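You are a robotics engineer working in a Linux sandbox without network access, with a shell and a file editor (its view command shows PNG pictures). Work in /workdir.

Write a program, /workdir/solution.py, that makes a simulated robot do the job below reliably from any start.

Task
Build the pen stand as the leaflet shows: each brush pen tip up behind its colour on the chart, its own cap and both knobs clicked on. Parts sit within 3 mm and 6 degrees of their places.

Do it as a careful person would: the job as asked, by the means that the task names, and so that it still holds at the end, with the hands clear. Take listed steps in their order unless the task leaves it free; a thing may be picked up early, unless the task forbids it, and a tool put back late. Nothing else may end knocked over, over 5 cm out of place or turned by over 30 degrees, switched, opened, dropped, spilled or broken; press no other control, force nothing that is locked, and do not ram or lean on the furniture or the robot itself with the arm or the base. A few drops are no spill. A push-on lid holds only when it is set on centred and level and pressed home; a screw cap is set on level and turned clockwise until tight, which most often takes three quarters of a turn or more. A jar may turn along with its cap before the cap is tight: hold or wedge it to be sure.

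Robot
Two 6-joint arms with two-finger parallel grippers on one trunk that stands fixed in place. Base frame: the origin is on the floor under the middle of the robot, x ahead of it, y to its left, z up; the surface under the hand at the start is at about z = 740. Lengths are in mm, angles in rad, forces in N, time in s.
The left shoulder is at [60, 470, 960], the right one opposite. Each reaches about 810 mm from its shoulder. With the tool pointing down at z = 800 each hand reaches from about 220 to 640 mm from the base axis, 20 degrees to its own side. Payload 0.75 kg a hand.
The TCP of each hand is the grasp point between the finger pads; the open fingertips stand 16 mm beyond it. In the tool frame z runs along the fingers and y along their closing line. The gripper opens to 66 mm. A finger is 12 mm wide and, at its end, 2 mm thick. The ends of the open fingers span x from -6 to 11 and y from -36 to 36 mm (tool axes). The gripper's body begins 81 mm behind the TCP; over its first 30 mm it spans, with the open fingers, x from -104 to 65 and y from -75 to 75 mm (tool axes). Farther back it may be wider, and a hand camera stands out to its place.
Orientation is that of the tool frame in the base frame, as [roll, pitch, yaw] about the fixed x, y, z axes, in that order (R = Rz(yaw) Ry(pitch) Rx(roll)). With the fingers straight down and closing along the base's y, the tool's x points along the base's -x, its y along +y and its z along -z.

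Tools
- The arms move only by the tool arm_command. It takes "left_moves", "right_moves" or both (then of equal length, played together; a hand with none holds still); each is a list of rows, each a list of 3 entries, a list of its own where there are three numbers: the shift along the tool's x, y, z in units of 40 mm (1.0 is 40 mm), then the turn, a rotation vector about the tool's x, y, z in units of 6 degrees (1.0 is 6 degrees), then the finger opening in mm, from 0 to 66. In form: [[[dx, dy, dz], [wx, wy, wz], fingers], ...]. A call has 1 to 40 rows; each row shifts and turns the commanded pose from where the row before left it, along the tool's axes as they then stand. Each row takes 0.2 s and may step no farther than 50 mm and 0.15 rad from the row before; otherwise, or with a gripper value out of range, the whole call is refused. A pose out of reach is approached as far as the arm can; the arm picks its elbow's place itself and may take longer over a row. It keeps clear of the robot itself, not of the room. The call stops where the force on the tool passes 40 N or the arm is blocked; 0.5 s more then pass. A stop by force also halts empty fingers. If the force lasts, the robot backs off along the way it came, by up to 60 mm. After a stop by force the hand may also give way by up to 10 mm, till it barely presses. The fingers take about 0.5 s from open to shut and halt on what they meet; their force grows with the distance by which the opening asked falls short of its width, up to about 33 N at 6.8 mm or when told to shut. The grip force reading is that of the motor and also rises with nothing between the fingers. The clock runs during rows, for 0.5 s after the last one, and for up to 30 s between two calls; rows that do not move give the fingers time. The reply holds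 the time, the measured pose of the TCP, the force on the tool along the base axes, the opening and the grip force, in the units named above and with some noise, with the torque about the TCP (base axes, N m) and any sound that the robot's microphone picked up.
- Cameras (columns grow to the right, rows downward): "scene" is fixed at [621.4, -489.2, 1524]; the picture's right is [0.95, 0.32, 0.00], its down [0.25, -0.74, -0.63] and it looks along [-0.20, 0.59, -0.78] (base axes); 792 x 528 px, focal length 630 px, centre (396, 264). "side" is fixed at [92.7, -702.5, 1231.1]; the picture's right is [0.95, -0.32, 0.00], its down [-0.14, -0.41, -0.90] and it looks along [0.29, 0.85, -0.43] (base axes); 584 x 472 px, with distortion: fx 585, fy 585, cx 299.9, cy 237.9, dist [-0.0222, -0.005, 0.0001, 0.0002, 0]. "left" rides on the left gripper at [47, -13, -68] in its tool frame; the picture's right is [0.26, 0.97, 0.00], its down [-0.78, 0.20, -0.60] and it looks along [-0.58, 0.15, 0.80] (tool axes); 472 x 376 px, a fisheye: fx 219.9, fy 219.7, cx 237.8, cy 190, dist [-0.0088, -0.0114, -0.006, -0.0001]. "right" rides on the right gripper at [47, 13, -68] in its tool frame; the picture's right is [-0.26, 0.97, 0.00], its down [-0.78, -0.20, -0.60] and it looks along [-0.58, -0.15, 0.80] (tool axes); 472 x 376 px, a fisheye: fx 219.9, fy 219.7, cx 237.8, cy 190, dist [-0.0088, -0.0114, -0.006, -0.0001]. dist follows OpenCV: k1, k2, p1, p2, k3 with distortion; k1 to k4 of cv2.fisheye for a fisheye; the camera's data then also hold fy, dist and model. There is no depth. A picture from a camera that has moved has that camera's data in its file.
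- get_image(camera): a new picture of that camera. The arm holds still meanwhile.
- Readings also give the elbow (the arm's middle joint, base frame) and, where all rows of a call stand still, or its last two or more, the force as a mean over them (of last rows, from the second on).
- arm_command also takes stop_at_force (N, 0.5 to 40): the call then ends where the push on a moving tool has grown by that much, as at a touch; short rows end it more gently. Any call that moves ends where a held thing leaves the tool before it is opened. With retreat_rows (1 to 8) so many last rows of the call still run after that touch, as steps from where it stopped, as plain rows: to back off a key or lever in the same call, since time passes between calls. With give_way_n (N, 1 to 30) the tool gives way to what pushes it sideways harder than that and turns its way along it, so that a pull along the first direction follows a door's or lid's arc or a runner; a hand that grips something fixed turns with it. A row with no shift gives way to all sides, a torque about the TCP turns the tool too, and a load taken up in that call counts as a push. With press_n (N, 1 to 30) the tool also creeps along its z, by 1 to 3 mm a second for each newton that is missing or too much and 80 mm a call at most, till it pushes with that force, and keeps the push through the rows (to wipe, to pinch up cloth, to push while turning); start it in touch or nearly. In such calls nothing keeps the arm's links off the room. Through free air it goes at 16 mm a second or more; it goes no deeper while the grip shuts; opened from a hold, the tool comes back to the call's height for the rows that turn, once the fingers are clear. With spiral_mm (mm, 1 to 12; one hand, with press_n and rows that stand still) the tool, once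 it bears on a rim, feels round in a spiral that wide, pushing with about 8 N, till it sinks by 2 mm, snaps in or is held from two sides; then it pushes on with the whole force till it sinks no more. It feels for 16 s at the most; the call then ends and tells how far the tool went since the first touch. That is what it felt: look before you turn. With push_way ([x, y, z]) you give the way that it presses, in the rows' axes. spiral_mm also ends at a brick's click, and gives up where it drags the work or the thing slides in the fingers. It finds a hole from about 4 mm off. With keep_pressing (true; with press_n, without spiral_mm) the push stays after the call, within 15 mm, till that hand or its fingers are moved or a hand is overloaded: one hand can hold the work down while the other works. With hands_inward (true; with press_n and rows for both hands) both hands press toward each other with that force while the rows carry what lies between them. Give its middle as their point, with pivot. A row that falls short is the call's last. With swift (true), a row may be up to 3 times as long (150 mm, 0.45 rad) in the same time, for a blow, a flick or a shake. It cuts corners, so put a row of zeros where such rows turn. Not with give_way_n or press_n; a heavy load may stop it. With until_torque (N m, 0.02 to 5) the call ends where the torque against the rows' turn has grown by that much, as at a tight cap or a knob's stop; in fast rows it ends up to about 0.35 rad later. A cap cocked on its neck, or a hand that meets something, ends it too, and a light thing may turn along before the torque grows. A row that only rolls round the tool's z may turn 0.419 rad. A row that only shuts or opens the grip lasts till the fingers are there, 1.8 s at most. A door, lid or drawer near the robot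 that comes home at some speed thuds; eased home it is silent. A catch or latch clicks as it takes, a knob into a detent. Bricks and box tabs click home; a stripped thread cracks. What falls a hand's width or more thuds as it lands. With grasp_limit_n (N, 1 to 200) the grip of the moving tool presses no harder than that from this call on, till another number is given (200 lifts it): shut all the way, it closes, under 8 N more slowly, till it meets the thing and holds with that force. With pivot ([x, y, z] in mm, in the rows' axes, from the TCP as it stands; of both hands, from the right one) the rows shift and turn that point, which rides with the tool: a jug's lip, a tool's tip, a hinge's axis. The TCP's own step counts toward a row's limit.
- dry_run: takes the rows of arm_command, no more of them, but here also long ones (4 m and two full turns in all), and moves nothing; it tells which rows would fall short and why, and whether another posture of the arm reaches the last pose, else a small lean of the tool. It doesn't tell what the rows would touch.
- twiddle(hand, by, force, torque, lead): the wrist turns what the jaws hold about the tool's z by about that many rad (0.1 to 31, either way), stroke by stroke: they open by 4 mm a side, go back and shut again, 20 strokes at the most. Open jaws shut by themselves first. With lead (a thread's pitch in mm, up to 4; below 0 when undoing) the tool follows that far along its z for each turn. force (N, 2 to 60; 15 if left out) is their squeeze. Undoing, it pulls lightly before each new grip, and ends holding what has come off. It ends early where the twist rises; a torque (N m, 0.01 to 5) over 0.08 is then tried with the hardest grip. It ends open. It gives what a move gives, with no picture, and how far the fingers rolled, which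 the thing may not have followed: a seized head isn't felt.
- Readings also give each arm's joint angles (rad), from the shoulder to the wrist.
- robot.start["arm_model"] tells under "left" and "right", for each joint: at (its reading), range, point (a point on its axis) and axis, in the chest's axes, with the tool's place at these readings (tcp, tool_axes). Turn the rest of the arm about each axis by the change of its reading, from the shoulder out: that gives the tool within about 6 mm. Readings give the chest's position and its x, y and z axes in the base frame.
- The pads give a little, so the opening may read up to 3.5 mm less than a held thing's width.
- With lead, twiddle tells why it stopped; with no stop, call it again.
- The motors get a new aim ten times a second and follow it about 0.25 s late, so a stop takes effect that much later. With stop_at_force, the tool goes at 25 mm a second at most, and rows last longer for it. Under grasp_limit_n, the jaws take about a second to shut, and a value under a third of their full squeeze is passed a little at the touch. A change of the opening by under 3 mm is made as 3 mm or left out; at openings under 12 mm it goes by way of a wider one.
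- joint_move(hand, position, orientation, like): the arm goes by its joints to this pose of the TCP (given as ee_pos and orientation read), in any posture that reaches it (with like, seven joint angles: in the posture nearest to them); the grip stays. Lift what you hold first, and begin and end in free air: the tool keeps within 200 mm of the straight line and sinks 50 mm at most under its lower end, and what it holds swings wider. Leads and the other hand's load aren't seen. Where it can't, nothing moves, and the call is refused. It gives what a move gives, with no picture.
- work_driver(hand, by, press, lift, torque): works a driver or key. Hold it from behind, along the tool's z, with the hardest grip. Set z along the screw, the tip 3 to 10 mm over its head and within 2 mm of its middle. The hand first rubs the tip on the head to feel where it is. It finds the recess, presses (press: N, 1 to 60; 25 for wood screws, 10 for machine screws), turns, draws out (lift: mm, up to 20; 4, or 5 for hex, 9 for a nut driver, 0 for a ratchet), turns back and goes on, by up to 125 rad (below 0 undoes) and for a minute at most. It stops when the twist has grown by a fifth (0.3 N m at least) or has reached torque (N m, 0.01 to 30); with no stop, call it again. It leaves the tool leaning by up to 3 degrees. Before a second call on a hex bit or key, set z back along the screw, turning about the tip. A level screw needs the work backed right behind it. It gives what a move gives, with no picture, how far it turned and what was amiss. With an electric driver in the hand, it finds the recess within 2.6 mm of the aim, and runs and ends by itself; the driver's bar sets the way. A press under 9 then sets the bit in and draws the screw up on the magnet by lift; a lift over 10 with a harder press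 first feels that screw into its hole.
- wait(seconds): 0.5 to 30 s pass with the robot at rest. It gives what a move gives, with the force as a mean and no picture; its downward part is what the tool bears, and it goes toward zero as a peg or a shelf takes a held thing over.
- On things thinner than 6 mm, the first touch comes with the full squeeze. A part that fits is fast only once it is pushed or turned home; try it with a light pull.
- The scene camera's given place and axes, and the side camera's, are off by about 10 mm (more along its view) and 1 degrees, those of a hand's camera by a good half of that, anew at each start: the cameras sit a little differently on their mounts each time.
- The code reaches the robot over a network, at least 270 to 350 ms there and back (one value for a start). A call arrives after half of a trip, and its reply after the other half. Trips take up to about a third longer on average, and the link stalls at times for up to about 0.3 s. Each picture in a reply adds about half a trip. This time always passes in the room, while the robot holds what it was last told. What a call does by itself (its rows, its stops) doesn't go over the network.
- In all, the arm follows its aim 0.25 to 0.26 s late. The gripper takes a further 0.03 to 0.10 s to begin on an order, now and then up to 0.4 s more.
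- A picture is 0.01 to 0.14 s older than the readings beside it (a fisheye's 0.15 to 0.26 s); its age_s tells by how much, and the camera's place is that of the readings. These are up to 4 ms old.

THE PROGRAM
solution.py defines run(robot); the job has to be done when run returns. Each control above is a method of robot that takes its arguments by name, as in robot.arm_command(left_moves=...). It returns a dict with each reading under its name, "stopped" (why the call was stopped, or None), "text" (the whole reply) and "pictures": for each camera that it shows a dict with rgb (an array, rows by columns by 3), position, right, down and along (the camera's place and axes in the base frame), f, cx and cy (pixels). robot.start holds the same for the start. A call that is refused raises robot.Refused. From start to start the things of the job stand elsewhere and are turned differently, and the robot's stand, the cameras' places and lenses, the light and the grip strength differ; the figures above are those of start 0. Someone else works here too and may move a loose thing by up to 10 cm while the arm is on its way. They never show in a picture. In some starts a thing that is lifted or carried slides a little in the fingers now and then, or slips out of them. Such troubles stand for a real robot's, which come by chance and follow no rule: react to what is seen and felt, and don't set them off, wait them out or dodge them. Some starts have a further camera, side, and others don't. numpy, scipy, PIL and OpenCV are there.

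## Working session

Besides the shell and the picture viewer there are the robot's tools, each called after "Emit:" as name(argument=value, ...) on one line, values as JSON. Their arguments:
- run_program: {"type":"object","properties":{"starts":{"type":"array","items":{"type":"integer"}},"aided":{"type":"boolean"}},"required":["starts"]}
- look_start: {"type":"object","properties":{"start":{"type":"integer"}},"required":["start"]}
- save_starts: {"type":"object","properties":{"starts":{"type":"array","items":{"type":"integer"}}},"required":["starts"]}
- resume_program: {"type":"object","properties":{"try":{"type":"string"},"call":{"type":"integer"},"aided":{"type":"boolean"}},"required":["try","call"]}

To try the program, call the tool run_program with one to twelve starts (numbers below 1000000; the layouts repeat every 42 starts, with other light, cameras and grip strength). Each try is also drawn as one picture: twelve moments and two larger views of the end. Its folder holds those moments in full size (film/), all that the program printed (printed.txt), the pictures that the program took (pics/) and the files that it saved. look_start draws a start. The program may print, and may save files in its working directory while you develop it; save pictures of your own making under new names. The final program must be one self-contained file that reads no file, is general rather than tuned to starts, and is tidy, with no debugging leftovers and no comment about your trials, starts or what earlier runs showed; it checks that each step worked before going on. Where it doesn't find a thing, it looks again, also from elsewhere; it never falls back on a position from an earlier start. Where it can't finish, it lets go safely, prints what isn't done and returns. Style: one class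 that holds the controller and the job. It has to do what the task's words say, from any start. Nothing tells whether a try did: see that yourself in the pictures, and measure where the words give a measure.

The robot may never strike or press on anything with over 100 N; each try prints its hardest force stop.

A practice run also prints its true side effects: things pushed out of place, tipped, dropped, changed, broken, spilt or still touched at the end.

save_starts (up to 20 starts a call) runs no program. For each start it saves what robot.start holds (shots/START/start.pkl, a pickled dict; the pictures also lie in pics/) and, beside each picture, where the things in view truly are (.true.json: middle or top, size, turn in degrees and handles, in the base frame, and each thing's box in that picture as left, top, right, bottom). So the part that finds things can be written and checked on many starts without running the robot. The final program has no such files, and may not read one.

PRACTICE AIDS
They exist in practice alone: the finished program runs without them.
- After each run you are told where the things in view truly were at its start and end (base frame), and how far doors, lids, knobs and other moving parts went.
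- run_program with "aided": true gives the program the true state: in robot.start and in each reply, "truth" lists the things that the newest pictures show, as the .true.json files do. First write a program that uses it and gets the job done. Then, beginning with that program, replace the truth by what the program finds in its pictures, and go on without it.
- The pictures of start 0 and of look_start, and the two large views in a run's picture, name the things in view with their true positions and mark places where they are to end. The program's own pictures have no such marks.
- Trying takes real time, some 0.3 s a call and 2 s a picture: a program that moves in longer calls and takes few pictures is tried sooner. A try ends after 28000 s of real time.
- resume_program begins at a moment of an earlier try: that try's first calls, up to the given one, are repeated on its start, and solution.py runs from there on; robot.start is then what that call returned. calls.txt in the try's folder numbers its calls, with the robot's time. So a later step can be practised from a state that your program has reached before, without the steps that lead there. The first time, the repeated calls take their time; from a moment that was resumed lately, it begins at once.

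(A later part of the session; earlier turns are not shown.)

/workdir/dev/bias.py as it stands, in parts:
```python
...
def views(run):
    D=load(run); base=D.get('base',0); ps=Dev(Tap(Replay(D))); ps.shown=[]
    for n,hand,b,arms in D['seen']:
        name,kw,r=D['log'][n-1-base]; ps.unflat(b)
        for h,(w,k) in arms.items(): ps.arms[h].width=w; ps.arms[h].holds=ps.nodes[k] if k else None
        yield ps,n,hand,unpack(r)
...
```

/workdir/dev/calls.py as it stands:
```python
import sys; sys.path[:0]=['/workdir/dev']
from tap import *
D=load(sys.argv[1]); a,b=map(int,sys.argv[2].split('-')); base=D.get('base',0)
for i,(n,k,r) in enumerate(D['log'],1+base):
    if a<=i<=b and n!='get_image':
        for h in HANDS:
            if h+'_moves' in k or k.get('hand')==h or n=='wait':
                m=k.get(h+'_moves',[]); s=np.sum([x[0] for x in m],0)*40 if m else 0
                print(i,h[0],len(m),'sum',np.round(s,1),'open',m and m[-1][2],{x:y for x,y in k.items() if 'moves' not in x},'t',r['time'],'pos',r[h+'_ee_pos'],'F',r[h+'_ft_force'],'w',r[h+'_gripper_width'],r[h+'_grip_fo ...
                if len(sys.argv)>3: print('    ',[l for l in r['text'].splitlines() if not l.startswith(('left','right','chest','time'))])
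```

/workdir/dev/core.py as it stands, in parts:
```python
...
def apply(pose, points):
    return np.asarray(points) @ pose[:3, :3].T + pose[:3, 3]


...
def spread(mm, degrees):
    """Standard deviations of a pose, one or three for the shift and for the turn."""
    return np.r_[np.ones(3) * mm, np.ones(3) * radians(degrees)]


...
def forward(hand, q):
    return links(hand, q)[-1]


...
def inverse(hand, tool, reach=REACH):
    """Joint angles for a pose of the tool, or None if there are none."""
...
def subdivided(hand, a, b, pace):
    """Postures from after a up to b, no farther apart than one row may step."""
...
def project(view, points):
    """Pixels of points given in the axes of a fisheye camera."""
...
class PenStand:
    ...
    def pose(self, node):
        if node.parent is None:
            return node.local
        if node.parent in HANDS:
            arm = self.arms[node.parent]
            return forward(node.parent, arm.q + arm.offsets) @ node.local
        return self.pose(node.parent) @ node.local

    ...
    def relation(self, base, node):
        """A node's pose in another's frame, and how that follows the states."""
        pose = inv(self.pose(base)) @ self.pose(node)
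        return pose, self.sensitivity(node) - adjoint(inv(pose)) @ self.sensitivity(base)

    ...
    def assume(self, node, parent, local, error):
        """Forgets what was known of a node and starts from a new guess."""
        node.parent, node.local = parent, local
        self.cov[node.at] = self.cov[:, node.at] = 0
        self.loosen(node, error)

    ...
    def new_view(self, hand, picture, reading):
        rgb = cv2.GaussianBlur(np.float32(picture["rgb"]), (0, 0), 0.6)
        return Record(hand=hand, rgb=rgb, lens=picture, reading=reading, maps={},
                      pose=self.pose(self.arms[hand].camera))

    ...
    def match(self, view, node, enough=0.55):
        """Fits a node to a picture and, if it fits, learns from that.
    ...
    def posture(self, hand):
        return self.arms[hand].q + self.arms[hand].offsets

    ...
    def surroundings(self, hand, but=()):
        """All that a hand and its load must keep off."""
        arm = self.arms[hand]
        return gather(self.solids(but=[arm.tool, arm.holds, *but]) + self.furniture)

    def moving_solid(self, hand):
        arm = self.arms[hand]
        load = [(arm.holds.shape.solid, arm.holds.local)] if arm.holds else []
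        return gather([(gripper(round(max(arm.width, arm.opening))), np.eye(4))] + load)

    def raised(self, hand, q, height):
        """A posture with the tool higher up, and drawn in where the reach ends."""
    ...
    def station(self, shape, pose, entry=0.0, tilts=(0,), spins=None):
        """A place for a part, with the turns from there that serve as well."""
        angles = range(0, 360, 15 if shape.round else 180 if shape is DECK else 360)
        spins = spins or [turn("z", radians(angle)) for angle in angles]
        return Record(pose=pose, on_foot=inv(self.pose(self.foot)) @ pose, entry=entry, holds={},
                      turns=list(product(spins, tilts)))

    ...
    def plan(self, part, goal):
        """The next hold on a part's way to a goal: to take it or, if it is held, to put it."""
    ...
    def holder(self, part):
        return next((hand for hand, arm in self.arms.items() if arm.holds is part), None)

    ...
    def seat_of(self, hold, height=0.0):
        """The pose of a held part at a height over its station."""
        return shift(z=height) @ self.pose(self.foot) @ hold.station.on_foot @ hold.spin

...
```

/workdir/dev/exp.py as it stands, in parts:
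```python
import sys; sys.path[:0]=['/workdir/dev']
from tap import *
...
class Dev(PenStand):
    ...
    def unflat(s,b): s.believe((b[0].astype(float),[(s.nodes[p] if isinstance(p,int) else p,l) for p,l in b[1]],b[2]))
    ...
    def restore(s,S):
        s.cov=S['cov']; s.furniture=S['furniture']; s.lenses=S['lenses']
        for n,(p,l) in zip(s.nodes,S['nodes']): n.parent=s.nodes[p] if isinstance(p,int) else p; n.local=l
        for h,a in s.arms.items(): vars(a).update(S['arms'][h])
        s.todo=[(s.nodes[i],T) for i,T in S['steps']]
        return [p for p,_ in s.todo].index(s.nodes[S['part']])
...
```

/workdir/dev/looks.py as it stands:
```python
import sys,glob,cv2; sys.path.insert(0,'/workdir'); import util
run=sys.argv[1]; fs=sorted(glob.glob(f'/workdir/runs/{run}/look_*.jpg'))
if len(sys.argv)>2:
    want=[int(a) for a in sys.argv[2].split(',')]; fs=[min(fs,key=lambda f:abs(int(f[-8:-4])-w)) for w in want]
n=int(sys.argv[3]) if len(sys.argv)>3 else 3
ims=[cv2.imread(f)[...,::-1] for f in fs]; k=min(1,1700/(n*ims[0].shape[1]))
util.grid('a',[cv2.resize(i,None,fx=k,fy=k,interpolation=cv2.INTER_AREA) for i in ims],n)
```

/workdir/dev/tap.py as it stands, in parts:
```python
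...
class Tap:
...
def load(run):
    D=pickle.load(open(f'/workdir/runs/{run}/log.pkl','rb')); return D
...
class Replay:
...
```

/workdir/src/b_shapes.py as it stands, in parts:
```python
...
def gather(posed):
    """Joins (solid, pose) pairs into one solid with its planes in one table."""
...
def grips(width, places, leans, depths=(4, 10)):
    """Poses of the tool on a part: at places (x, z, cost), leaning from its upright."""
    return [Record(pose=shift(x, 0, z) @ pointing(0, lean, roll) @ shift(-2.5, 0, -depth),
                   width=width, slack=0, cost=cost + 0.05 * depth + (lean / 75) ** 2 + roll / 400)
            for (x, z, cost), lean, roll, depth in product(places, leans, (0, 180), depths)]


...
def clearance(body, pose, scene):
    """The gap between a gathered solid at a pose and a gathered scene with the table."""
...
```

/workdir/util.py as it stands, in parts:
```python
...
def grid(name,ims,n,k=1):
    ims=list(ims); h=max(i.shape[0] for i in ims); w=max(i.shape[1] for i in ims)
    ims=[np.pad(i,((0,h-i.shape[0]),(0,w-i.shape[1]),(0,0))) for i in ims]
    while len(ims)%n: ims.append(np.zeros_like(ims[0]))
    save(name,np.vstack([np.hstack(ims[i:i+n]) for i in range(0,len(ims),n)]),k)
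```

```bash
cd /workdir; for s in 27 14 24; do echo == $s; grep "TROUBLE\|done\|TEXT\|missing" runs/021_start$s/notes.txt | cut -c1-110; done
```

```text
== 27
[43] missing []
[68] === done pillar 154
[91] === done pillar 190
[116] === done deck 232
[152]    TEXT ['the left tool went since the first touch: [3.8, 0.1, -8.7]', 'stopped in row 2 (left hand): it
[171]    TEXT ['heard: snap']
[174] === done knob 352
[196]    TEXT ['heard: snap']
[202] === done knob 397
[212] TROUBLE no free way for the left hand
[212] TROUBLE no free way for the left hand
[212] TROUBLE no free way for the left hand
[212] TROUBLE no free way for the left hand
[212] TROUBLE no free way for the left hand
[212] TROUBLE no free way for the left hand
[212] TROUBLE no free way for the left hand
[212] TROUBLE no free way for the left hand
[212] TROUBLE no free way for the left hand
== 14
[44] missing []
[88]    TEXT ['the left tool went since the first touch: [-0.1, 0.4, -11.9]', 'stopped in row 2 (left hand): i
[95] === done pillar 200
[127] === done pillar 249
[153] === done deck 290
[191]    TEXT ['the left tool went since the first touch: [-4.5, -0.9, -7.4]', 'stopped in row 2 (left hand): 
[195]    TEXT ['heard: snap']
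[201] === done knob 390
[223]    TEXT ['the right tool went since the first touch: [2.2, 3.3, -8.6]', 'stopped in row 2 (right hand): 
[228]    TEXT ['heard: snap']
[234] === done knob 452
[260] === done chart 494
[288] === done red pen 548
[297] TROUBLE the left hand does not get to the orange pen
[307] TROUBLE the left hand does not get to the orange pen
[317]    TEXT ['stopped in row 2 (left hand): the force on the tool passed its limit at 44 N (the readings']
[317] TROUBLE the left hand was stopped in row 2 (left hand): the force on the tool passed its limit at 44 N (
[327] TROUBLE the left hand does not get to the orange pen
[337]    TEXT ['stopped in row 3 (left hand): the force on the tool passed its limit at 44 N (the readings']
[337] TROUBLE the left hand was stopped in row 3 (left hand): the force on the tool passed its limit at 44 N (
[368] === done orange pen 689
[395] === done yellow pen 742
[425] === done green pen 798
[434] TROUBLE the left hand does not get to the blue pen
[444]    TEXT ['stopped in row 2 (left hand): the force on the tool passed its limit at 41 N (the readings']
[444] TROUBLE the left hand was stopped in row 2 (left hand): the force on the tool passed its limit at 41 N (
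[454] TROUBLE the left hand does not get to the blue pen
[464]    TEXT ['stopped in row 2 (left hand): the force on the tool passed its limit at 42 N (the readings']
[464] TROUBLE the left hand was stopped in row 2 (left hand): the force on the tool passed its limit at 42 N (
[474] TROUBLE the left hand does not get to the blue pen
[482]    TEXT ['stopped in row 2 (left hand): the force on the tool passed its limit at 43 N (the readings']
[482] TROUBLE the left hand was stopped in row 2 (left hand): the force on the tool passed its limit at 43 N (
[492] TROUBLE the left hand does not get to the blue pen
[500]    TEXT ['stopped in row 3 (left hand): the force on the tool passed its limit at 43 N (the readings']
[500] TROUBLE the left hand was stopped in row 3 (left hand): the force on the tool passed its limit at 43 N (
[521]    TEXT ['the left tool went since the first touch: [0.5, 0.6, -0.7]']
[528] === done blue pen 988
[561] === done purple pen 1048
[569] TROUBLE no free way for the left hand
[569] TROUBLE no free way for the left hand
[569] TROUBLE no free way for the left hand
[569] TROUBLE no free way for the left hand
[569] TROUBLE no free way for the left hand
[569] TROUBLE no free way for the left hand
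[569] TROUBLE no free way for the left hand
[569] TROUBLE no free way for the left hand
[569] TROUBLE no free way for the left hand
== 24
[43] missing []
[67] === done pillar 145
[92] === done pillar 186
[114]    TEXT ['the left tool went since the first touch: [-0.8, 0.4, -0.7]']
[117]    TEXT ['the left tool went since the first touch: [-0.6, 0.5, -6.7]', 'stopped in row 2 (left hand): i
[124] === done deck 255
[165]    TEXT ['heard: snap']
[170] === done knob 347
[191]    TEXT ['the right tool went since the first touch: [0.9, 0.9, -9.0]', 'stopped in row 2 (right hand): 
[196]    TEXT ['heard: snap']
[202] === done knob 416
[210] TROUBLE the chart is not where it should be
[245] === done chart 493
[271] === done red pen 542
[301] === done orange pen 596
[330] === done yellow pen 646
[361] === done green pen 706
[393] === done blue pen 761
[414]    TEXT ['the left tool went since the first touch: [4.9, 2.5, -48.7]', 'stopped in row 2 (left hand): i
[417]    TEXT ['the left tool went since the first touch: [3.5, -0.9, -0.7]']
[418] TROUBLE the purple pen does not go in
[419] TROUBLE no grip takes the purple pen to its place
[419] TROUBLE no grip takes the purple pen to its place
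[419] TROUBLE no grip takes the purple pen to its place
[419] TROUBLE no grip takes the purple pen to its place
[419] TROUBLE no grip takes the purple pen to its place
[419] TROUBLE no grip takes the purple pen to its place
[419] TROUBLE no grip takes the purple pen to its place
[419] TROUBLE no grip takes the purple pen to its place
```

View /workdir/runs/021_start14/film.png

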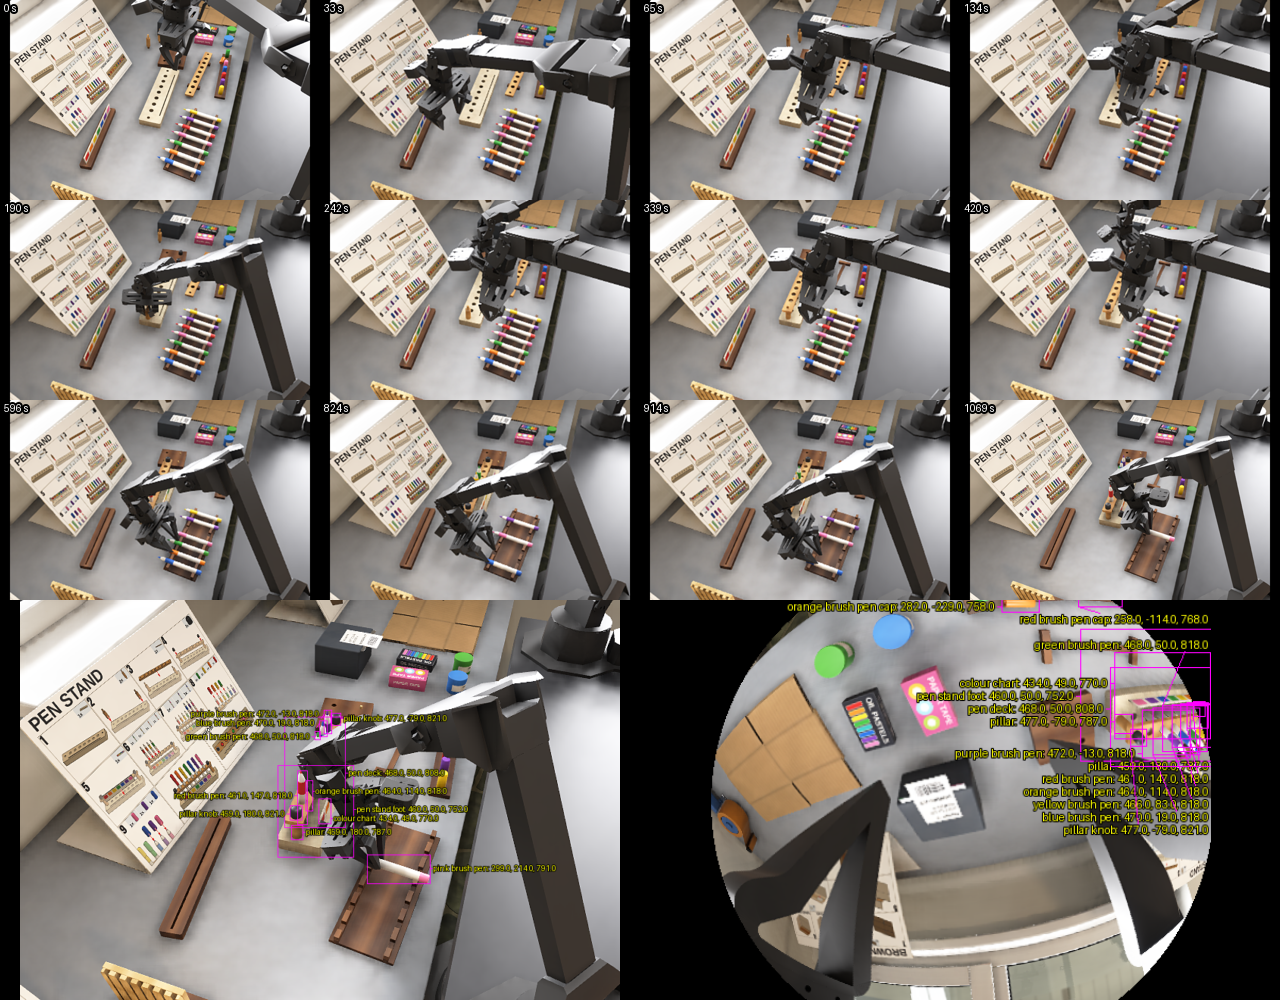

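```bash
cd /workdir; cat > dev/n.sh <<'E'
#!/bin/bash
# n.sh RUN a b
awk -v a=$2 -v b=$3 '{n=substr($1,2)+0} n>=a && n<=b' /workdir/runs/$1/notes.txt | cut -c1-${4:-190}
E
chmod +x dev/n.sh; dev/n.sh 021_start14 234 307; python3 dev/calls.py 021_start14 289-297 | cut -c1-200
```

```text
[234]  look r foot 1.0 knob 1.0 true [477, -79, 821] t0 est [474.1 -83.9 819.4]
[234] seated knob True [0.2 0.1 -0.9] [-0.1 -0.3 0.0] True
[234] === done knob 452
[234] plan chart take  left grip 0.00 [-97.5 0.0 44.0] lean 2.93 q [10.0 43.0 76.0 -2.0 58.0 -71.0] gape 16 cost 0.58
[237]  look l chart 0.82 true [587, 294, 765] t0 est [587.5 288.9 766.5]
[239]  look l chart 0.82 true [587, 294, 765] t0 est [587.6 288.7 766.3]
[243]  track l [0.82, 0.69, 0.61] [-1.4 -0.1 1.4 -0.1 0.3 -0.0] doubt 2.64 w 2.00 true [588, 294, 804] t2 est [588.3 288.8 804.7]
[243] plan chart put GOAL left grip 0.29 [-96.3 0.0 42.1] lean 3.82 q [42.0 37.0 86.0 -0.0 53.0 -44.0] gape 6 cost 1.30
[245]  track l 0.94 0.81 [0.76, 0.66, 0.53] [-1.6 -0.2 1.1 -0.0 0.4 -0.0] doubt 2.15 w 2.00 true [433, 44, 812] t4 est [430.4 39.7 812.6]
[247]  track l 0.90 0.95 [0.82, 0.66, 0.58] [-1.7 -0.2 0.9 -0.0 0.5 -0.1] doubt 2.12 w 2.00 true [435, 46, 797] t4 est [432.2 42.1 797.4]
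[249]  track r 0.95 0.94 [0.89] [-1.2 0.3 1.4 -0.1 -0.1 0.2] doubt 0.47 w 2.00 true [435, 47, 796] t4 est [432.3 42.4 796.6]
[252]   above [0.6 -0.4 0.7 -0.2 -0.2 -0.2] F [3.0 -3.1 -2.7]
[253]   down [0.1 0.6 5.0 0.1 0.0 0.2] F [-1.0 2.1 1.1]
[254]   down [-0.3 1.1 0.5 0.2 0.1 0.1] F [-0.1 -0.6 1.8]
[255]   down [-0.8 3.8 -1.3 -0.1 -0.1 -0.1] F [6.9 -7.7 -3.9]
[260]  look l foot 0.98 chart 0.96 true [434, 49, 770] t0 est [431.7 44.6 771.3]
[260] seated chart True [-0.2 -0.1 -0.6] [0.4 -0.5 -0.0] False
[260] === done chart 494
[260] plan red pen take  left grip 60.00 [-10.8 -0.0 83.3] lean 30.31 q [41.0 42.0 90.0 18.0 74.0 -154.0] gape 16 cost 1.48
[263]  look l red pen 0.82 true [300, 176, 759] t90 est [298.2 173.7 758.0]
[265]  look l red pen 0.81 true [300, 176, 759] t90 est [298.1 173.6 758.2]
[269]  track l [0.85, 0.76, 0.68] [-2.6 -0.4 0.0 -0.2 0.5 0.0] doubt 1.43 w 12.40 true [300, 175, 791] t90 est [299.1 172.4 791.1]
[269] plan red pen put GOAL left grip 60.47 [-8.9 0.2 83.3] lean 60.38 q [59.0 55.0 64.0 -56.0 89.0 -57.0] gape 16 cost 1.15
[271]  track l 1.00 0.69 [0.83, 0.75, 0.66] [-2.4 -0.3 0.1 -0.0 0.4 -0.0] doubt 0.75 w 12.40 true [461, 149, 905] t1 est [459.3 143.9 905.0]
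[273]  track l 1.00 0.73 [0.84, 0.72, 0.65] [-2.3 -0.2 0.1 0.0 0.3 -0.0] doubt 0.68 w 12.40 true [461, 147, 891] t1 est [459.8 141.9 890.2]
[275]   above [0.3 -0.5 -0.4 -0.1 -0.1 -0.1] F [-0.3 0.7 -0.8]
[276]   down [-0.4 0.7 59.6 0.0 -0.1 0.1] F [0.1 0.1 1.8]
[277]   down [-1.1 0.9 54.9 0.3 0.2 0.1] F [-3.2 5.5 0.8]
[278]   down [0.1 -1.1 14.8 0.0 0.1 -0.2] F [-0.3 0.9 0.9]
[279]   down [-0.5 0.6 10.5 -0.0 0.1 -0.1] F [0.1 -0.1 1.3]
[280]   down [0.6 -0.3 6.5 0.2 -0.0 -0.2] F [-3.6 5.1 1.9]
[281]   down [0.3 0.4 1.5 0.1 0.0 -0.0] F [0.7 -1.2 1.3]
[282]   down [-0.0 1.1 -2.4 0.3 -0.0 0.1] F [-2.4 5.5 2.9]
[283]   down [1.1 0.1 -2.4 0.6 0.1 -0.2] F [-4.7 8.4 7.2]
[288]  look l foot 0.93 red pen 0.93 true [461, 147, 818] t0 est [459.6 141.4 818.3]
[288] seated red pen True [-0.1 0.2 -2.1] [-0.4 0.0 -0.0] False
[288] === done red pen 548
[288] plan orange pen take  left grip 53.00 [-4.1 0.0 86.2] lean 37.35 q [27.0 41.0 99.0 13.0 76.0 15.0] gape 16 cost 0.92
[290]  look l orange pen 0.89 true [309, 284, 759] t90 est [308.3 282.2 756.8]
[292]  look l orange pen 0.81 true [309, 284, 759] t90 est [308.6 282.1 756.8]
[297] TROUBLE the left hand does not get to the orange pen
[298] plan orange pen take  left grip 53.00 [-4.1 0.0 86.2] lean 36.67 q [28.0 40.0 99.0 13.0 75.0 15.0] gape 16 cost 0.75
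[300]  look l orange pen 0.86 true [308, 284, 759] t90 est [307.6 282.3 756.1]
[302]  look l orange pen 0.94 true [308, 284, 759] t90 est [307.7 282.3 755.6]
[307] TROUBLE the left hand does not get to the orange pen
289 l 27 sum [117.5 -67.1 199.8] open 44 {} t 560.0 pos [349.5, 281.8, 812.2] F [0.7, -0.2, 1.7] w 43.6 0.1 
291 l 4 sum [-5.2 -2.5 33.4] open 30 {} t 562.1 pos [334.2, 281.0, 782.6] F [1.2, -0.5, 1.7] w 29.6 0.1 
293 l 5 sum [-5.7  0.3 20.8] open 30 {} t 564.5 pos [329.4, 282.0, 767.2] F [1.0, 1.8, 15.1] w 29.6 0.1 
294 l 2 sum [-0.1  0.4  2.6] open 30 {} t 565.7 pos [329.4, 282.0, 767.1] F [4.1, -0.7, 19.3] w 29.6 0.4 
295 l 2 sum [-0.2  0.9  2.6] open 30 {} t 567.0 pos [329.3, 282.1, 767.0] F [3.9, -1.0, 24.4] w 29.6 0.2 
296 l 2 sum [-0.2  0.7  2.5] open 30 {} t 568.2 pos [329.2, 282.1, 767.0] F [3.2, -0.2, 27.4] w 29.6 0.1 
297 l 2 sum [-0.1  0.3  2.4] open 30 {} t 569.4 pos [329.1, 282.1, 767.0] F [0.9, 0.5, 28.5] w 29.6 0.1 
```

```bash
cd /workdir; dev/n.sh 021_start24 202 216; echo; dev/n.sh 021_start24 393 419 | head -n 24; echo;  dev/n.sh 021_start14 561 569 | head -n 9; dev/n.sh 021_start27 202 212 | head -n 9; echo; dev/n.sh 021_start27 140 174; python3 dev/looks.py 021_start24 207,209,405,415,418,271 3
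```

```text
[202]  look r foot 0.99 knob 1.0 true [559, -38, 821] t0 est [559.5 -35.5 822.1]
[202] seated knob True [0.3 -0.2 0.0] [0.3 -0.2 -0.0] True
[202] === done knob 416
[202] plan chart take  left grip 0.00 [-97.5 0.0 44.0] lean 8.51 q [10.0 58.0 47.0 -2.0 67.0 -79.0] gape 16 cost 0.87
[205]  look l chart 0.83 true [662, 269, 765] t0 est [661.3 270.4 773.9]
[207]  look l chart 0.67 true [662, 269, 765] t0 est [661.2 270.1 775.4]
[210] TROUBLE the chart is not where it should be

[393]  look l foot 0.88 blue pen 0.83 true [566, 60, 818] t0 est [565.0 62.7 818.5]
[393] seated blue pen True [0.5 0.8 -2.8] [0.1 -0.6 0.0] False
[393] === done blue pen 761
[393] plan purple pen take  left grip 90.00 [-7.0 0.0 82.5] lean 1.35 q [42.0 43.0 83.0 1.0 55.0 32.0] gape 16 cost 0.56
[395]  look l purple pen 0.9 true [409, 141, 759] t90 est [408.3 143.4 756.6]
[397]  look l purple pen 0.89 true [409, 141, 759] t90 est [408.3 143.4 756.8]
[401]  track l [0.88, 0.76, 0.62] [-1.0 -0.0 -1.2 -0.1 0.0 0.0] doubt 1.62 w 11.80 true [411, 140, 797] t90 est [409.8 142.7 795.9]
[401] plan purple pen put GOAL left grip 90.02 [-6.0 -0.1 83.7] lean 90.08 q [55.0 64.0 68.0 -119.0 62.0 139.0] gape 16 cost 2.56
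[403]  track l 0.00 0.00 [] [-1.0 -0.0 -1.2 -0.1 0.0 0.0] doubt 3.55 w 11.60 true [563, 28, 903] t3 est [562.3 30.5 904.2]
[405]  track l 0.00 0.00 [] [-1.0 -0.0 -1.2 -0.1 0.0 0.0] doubt 4.76 w 11.60 true [564, 27, 893] t3 est [563.9 29.9 893.7]
[407]  track r 0.93 0.95 [0.93] [3.1 0.6 -2.4 0.4 -2.7 0.0] doubt 0.77 w 11.60 true [565, 27, 893] t3 est [565.2 30.8 892.3]
[410]   above [0.4 0.7 1.6 -0.1 -0.2 0.1] F [0.8 -1.5 -3.8]
[411]   down [-0.2 -0.5 62.2 -0.3 -0.1 0.1] F [-3.6 4.4 2.2]
[412]   down [0.4 -0.9 58.7 -0.3 -0.1 -0.0] F [-3.3 3.3 2.4]
[413]   down [0.7 -1.2 58.6 -0.3 -0.4 -0.1] F [-1.3 0.2 3.3]
[414]    TEXT ['the left tool went since the first touch: [4.9, 2.5, -48.7]', 'stopped in row 2 (left hand): it sank and bears again, or is held from two sides; the comm']
[415]  track l 0.00 0.00 [0.68, 0.65, 0.55] [-2.9 1.3 -2.5 0.8 0.7 0.0] doubt 1.75 w 11.60 true [566, 28, 832] t4 est [566.9 31.8 831.4]
[415]   felt [1.3 3.6 10.1 1.1 2.2 0.0] F [-1.0 1.5 5.4]
[416]   down [0.7 -0.4 10.4 -0.2 0.1 -0.0] F [-2.7 4.8 1.6]
[417]    TEXT ['the left tool went since the first touch: [3.5, -0.9, -0.7]']
[418]  track l 0.00 0.00 [0.7, 0.67, 0.59] [-12.2 1.8 -1.6 1.2 6.0 0.1] doubt 2.00 w 11.00 true [565, 24, 832] t5 est [565.3 27.9 831.5]
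[418]   felt [-2.1 -1.5 10.4 0.2 3.7 0.1] F [0.1 1.9 6.7]
[418] TROUBLE the purple pen does not go in
[419] TROUBLE no grip takes the purple pen to its place

[561]  look l foot 0.91 purple pen 0.86 true [472, -13, 818] t0 est [468.6 -18.2 818.5]
[561] seated purple pen True [-0.3 0.2 -1.6] [-0.3 -0.2 0.0] False
[561] === done purple pen 1048
[561] plan pink pen take  left grip 60.00 [-10.8 -0.0 83.3] lean 30.05 q [37.0 39.0 96.0 16.0 72.0 -157.0] gape 16 cost 1.50
[563]  look l pink pen 0.91 true [299, 213, 759] t90 est [299.2 210.0 757.7]
[565]  look l pink pen 0.91 true [299, 213, 759] t90 est [299.3 210.0 758.1]
[569]  track l [0.86, 0.79] [-1.9 -0.1 0.5 -0.0 0.1 -0.0] doubt 1.73 w 12.60 true [299, 214, 791] t90 est [299.0 211.5 790.5]
[569] plan pink pen put GOAL left grip 60.12 [-9.1 0.1 82.8] lean 59.84 q [67.0 64.0 45.0 -65.0 64.0 -82.0] gape 16 cost 1.80
[569] TROUBLE no free way for the left hand
[202]  look r foot 0.98 knob 1.0 true [473, -68, 821] t0 est [473.2 -65.4 818.8]
[202] seated knob True [0.1 -0.1 -1.7] [-0.1 -0.4 -0.0] True
[202] === done knob 397
[202] plan chart take  left grip 0.00 [-97.5 0.0 44.0] lean 7.43 q [17.0 41.0 81.0 -3.0 51.0 -74.0] gape 16 cost 0.60
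[205]  look l chart 0.83 true [559, 221, 765] t0 est [560.0 222.9 770.4]
[207]  look l chart 0.63 true [559, 221, 765] t0 est [559.8 223.7 770.5]
[212]  track l [] [-1.7 0.0 -1.0 0.0 0.4 0.0] doubt 4.16 w 1.90 true [562, 221, 802] t11 est [560.5 223.8 808.3]
[212] plan chart put GOAL left grip 0.37 [-96.1 0.0 44.4] lean 3.97 q [40.0 35.0 88.0 0.0 52.0 -49.0] gape 10 cost 1.16
[212] TROUBLE no free way for the left hand

[140]  look l knob 1.0 true [303, -6, 749] t0 est [303.1 -4.0 748.2]
[144]  track l [0.72, 0.74, 0.62] [2.0 0.4 2.4 0.2 -2.5 0.0] doubt 2.37 w 17.80 true [302, -7, 793] t0 est [302.1 -4.8 793.7]
[144] plan knob put GOAL left grip 2.55 [1.2 -0.4 16.5] lean 2.79 q [33.0 38.0 78.0 2.0 66.0 34.0] gape 16 cost 0.97
[146]  track l 1.00 1.00 [0.85, 0.75, 0.67] [2.0 0.5 2.3 0.3 -2.7 0.0] doubt 1.10 w 17.80 true [469, 192, 858] t3 est [468.6 195.5 857.3]
[148]  track l 1.00 0.97 [0.65, 0.75, 0.67] [2.3 0.5 2.0 0.4 -5.2 -0.0] doubt 1.14 w 17.80 true [467, 192, 843] t4 est [466.9 194.9 842.4]
[149]   above [-0.7 0.6 -1.1 -0.2 0.0 0.0] F [-4.6 3.8 0.8]
[150]   down [1.0 -1.4 10.4 0.0 0.0 -0.0] F [-4.9 2.0 0.3]
[151]   down [2.2 -1.8 9.3 -0.2 -0.3 0.0] F [4.0 -2.4 6.3]
[152]    TEXT ['the left tool went since the first touch: [3.8, 0.1, -8.7]', 'stopped in row 2 (left hand): it sank and bears again, or is held from two sides; the comm']
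[153]  track l 1.00 0.14 [0.75, 0.65, 0.58] [2.2 0.5 2.4 0.4 -5.1 0.0] doubt 1.09 w 17.80 true [473, 190, 823] t5 est [473.1 192.9 821.7]
[153]   felt [6.3 -1.8 1.1 -0.7 -0.9 -0.2] F [0.7 -0.5 4.9]
[154]   down [3.5 -0.6 1.3 -0.1 -0.7 -0.0] F [2.8 -2.9 2.1]
[156]   down [2.3 0.1 -0.3 -0.0 -0.7 -0.1] F [4.1 -2.4 1.9]
[158]   down [2.1 0.1 -0.3 -0.1 -0.9 -0.1] F [0.9 -0.8 -0.1]
[160]   down [1.7 0.2 -0.4 -0.2 -1.1 0.0] F [1.4 -0.1 0.0]
[165]  look l foot 1.0 knob 1.0 true [467, 192, 822] t0 est [467.3 195.2 819.4]
[165] seated knob True [0.5 0.2 -1.2] [0.1 -0.3 0.0] False
[167]  look l foot 0.99 deck 0.95 knob 1.0 true [467, 192, 822] t0 est [467.1 194.7 821.4]
[171]    TEXT ['heard: snap']
[172] push 14 True [-0.6 0.5 -1.0]
[174]  look l foot 1.0 knob 1.0 true [468, 192, 821] t0 est [467.5 195.0 820.2]
[174] seated knob True [0.3 -0.3 -0.4] [-0.1 -0.4 0.0] True
[174] === done knob 352
[174] plan knob take  right grip 0.00 [2.5 0.0 19.0] lean 0.40 q [23.0 39.0 88.0 -0.0 52.0 -6.0] gape 16 cost 0.46
```

View /workdir/v/a.png

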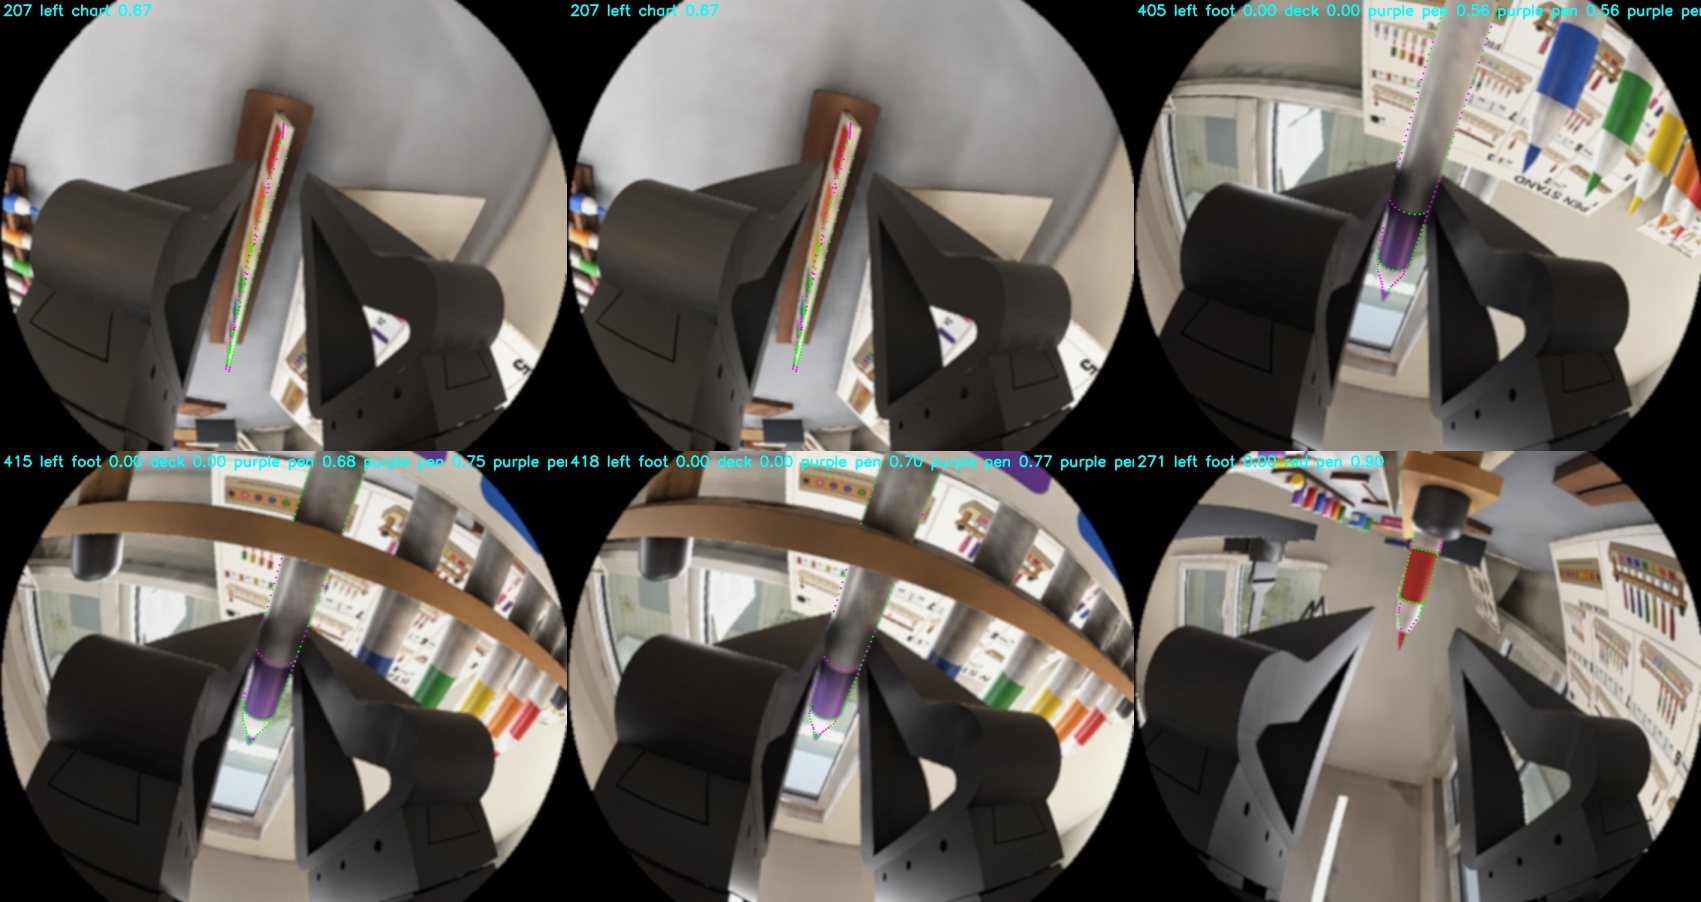

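```bash
cd /workdir; cat > dev/post.py <<'E'
import sys; sys.path[:0]=['/workdir/dev']
from exp import *
def final(run):
    D=load(run); ps=Dev(Tap(Replay(D))); ps.shown=[]; ps.log=lambda *a:print(*map(f,a))
    S=pickle.load(open(f'/workdir/runs/{run}/snaps.pkl','rb')); S=S[max(S)]; k=ps.restore(S); ps.unflat(D['belief'])
    for h,a in ps.arms.items():
        a.width=a.opening=D['log'][-1][2].get(h+'_gripper_width') or D['log'][-2][2][h+'_gripper_width']
        for p in ps.parts:
            if p.parent is a.tool: a.holds=p; a.grip=p.shape.grips[0]
    return ps,*ps.todo[k]
E
cat > /tmp/k.py <<'E'
import sys; sys.path[:0]=['/workdir/dev']
from post import *
for run in ('021_start14','021_start27'):
    ps,part,place=final(run); h=ps.holder(part)
    goal=ps.station(part.shape,ps.pose(ps.foot)@place,part.shape.entry,spins=CHART_ENTRIES if part is ps.chart else None); hold=ps.plan(part,goal)
    q=inverse(h,ps.seat_of(hold,goal.entry+25)@inv(part.local),604); s=ps.posture(h); body,scene=ps.moving_solid(h),ps.surroundings(h)
    print(run,np.degrees(s),np.degrees(q),[clearance(body,forward(h,x),scene) for x in (s,q)])
    for a in (s,q):
        for H in (40,90,240):
            r=ps.raised(h,a,H); print(H,np.degrees(r).round(),[(round(clearance(body,forward(h,x),scene)),round(norm((forward(h,x)-forward(h,a))[:3,3]))) for x in subdivided(h,a,r,18)][:8])
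    print([ (round(clearance(body,forward(h,s),gather([x]))),) for x in ps.furniture])
E
OMP_NUM_THREADS=1 python3 /tmp/k.py
```

```text
021_start14 [  37.33   34.48   97.46   16.     74.48 -155.03] [ 66.62  56.91  43.44 -61.51  67.68 -90.95] [np.float32(24.465471), np.float32(17.272263)]
40 [  37.   30.   97.   16.   80. -153.] [(30, 13), (30, 27), (30, 40)]
90 [  37.   25.   94.   15.   87. -151.] [(30, 15), (30, 30), (30, 45), (30, 60), (30, 75), (30, 90)]
240 [  37.   17.   77.   17.  112. -144.] [(30, 17), (30, 33), (30, 50), (30, 67), (30, 84), (30, 101), (30, 119), (30, 136)]
40 [ 67.  54.  41. -60.  70. -96.] [(17, 13), (18, 27), (17, 40)]
90 [  67.   49.   41.  -58.   73. -100.] [(17, 15), (16, 31), (16, 46), (16, 61), (25, 76), (30, 91)]
240 [  67.   33.   41.  -55.   82. -114.] [(16, 17), (14, 35), (15, 52), (18, 69), (30, 86), (30, 103), (30, 120), (30, 137)]
[(30,), (30,), (27,), (30,), (30,), (28,), (30,), (30,), (24,), (30,), (30,), (30,), (30,), (30,), (30,), (30,), (30,), (30,)]
021_start27 [ 18.14  34.35  84.54  -4.77  49.55 -71.72] [ 39.8   32.34  87.33   0.4   56.38 -49.25] [np.float32(28.5836), np.float32(15.256592)]
40 [ 18.  31.  82.  -4.  55. -72.] [(30, 13), (30, 27), (30, 40)]
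90 [ 18.  28.  78.  -4.  63. -73.] [(30, 15), (30, 30), (30, 45), (30, 60), (30, 75), (30, 90)]
240 [ 18.  27.  50.  -4.  92. -75.] [(30, 17), (30, 34), (30, 51), (30, 68), (30, 85), (30, 102), (30, 120), (30, 137)]
40 [ 40.  29.  85.   0.  62. -49.] [(16, 13), (16, 27), (17, 40)]
90 [ 40.  25.  80.   0.  70. -49.] [(15, 15), (14, 30), (21, 45), (22, 60), (30, 75), (30, 90)]
240 [ 40.  24.  53.   0.  99. -49.] [(12, 17), (9, 34), (19, 51), (25, 68), (30, 85), (30, 102), (30, 119), (30, 137)]
[(30,), (29,), (30,), (30,), (30,), (30,), (30,), (30,), (30,), (30,), (30,), (30,), (30,), (30,), (30,), (30,), (30,), (30,)]
```

```bash
cd /workdir; cat > /tmp/k.py <<'E'
import sys; sys.path[:0]=['/workdir/dev']
from bias import *
ims=[]
for run,ns,name in (('021_start14',(290,531,563),('orange pen','purple pen','pink pen')),('021_start24',(395,),('purple pen',))):
  for ps,n,hand,r in views(run):
    if n in ns:
        p=[x for x in ps.pens if x.name==name[ns.index(n)]][0]
        L=p.local.copy(); L[2,3]=758.5; ps.assume(p,None,L,spread((.3,3,3),(3,.3,0)))
        v=ps.new_view(hand,r['pictures'][hand],r); print(ps.match(v,p),p.local[:3,3]); P,_=ps.relation(ps.arms[hand].camera,p)
        k=3; im=cv2.resize(v.lens['rgb'],None,fx=k,fy=k,interpolation=cv2.INTER_CUBIC)
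        for x,z0,z1,c in ((2,14,23,(0,255,0)),(2,93,102,(0,255,0)),(12.5,10,106,(0,255,255))):
            for z in (z0,z1):
                for u in project(v,apply(P,np.linspace((x,-30,z),(x,30,z),30))): cv2.circle(im,tuple(np.int32((u+.5)*k)),1,c,-1)
        ims.append(im[:620,300:1100])
util.grid('a',ims,2)
E
OMP_NUM_THREADS=1 python3 /tmp/k.py
```

```text
0.9057692307692308 [239.79 289.18 758.16]
0.9087301587301588 [229.19 215.88 758.19]
0.8219461697722569 [341.14 156.05 758.54]
```

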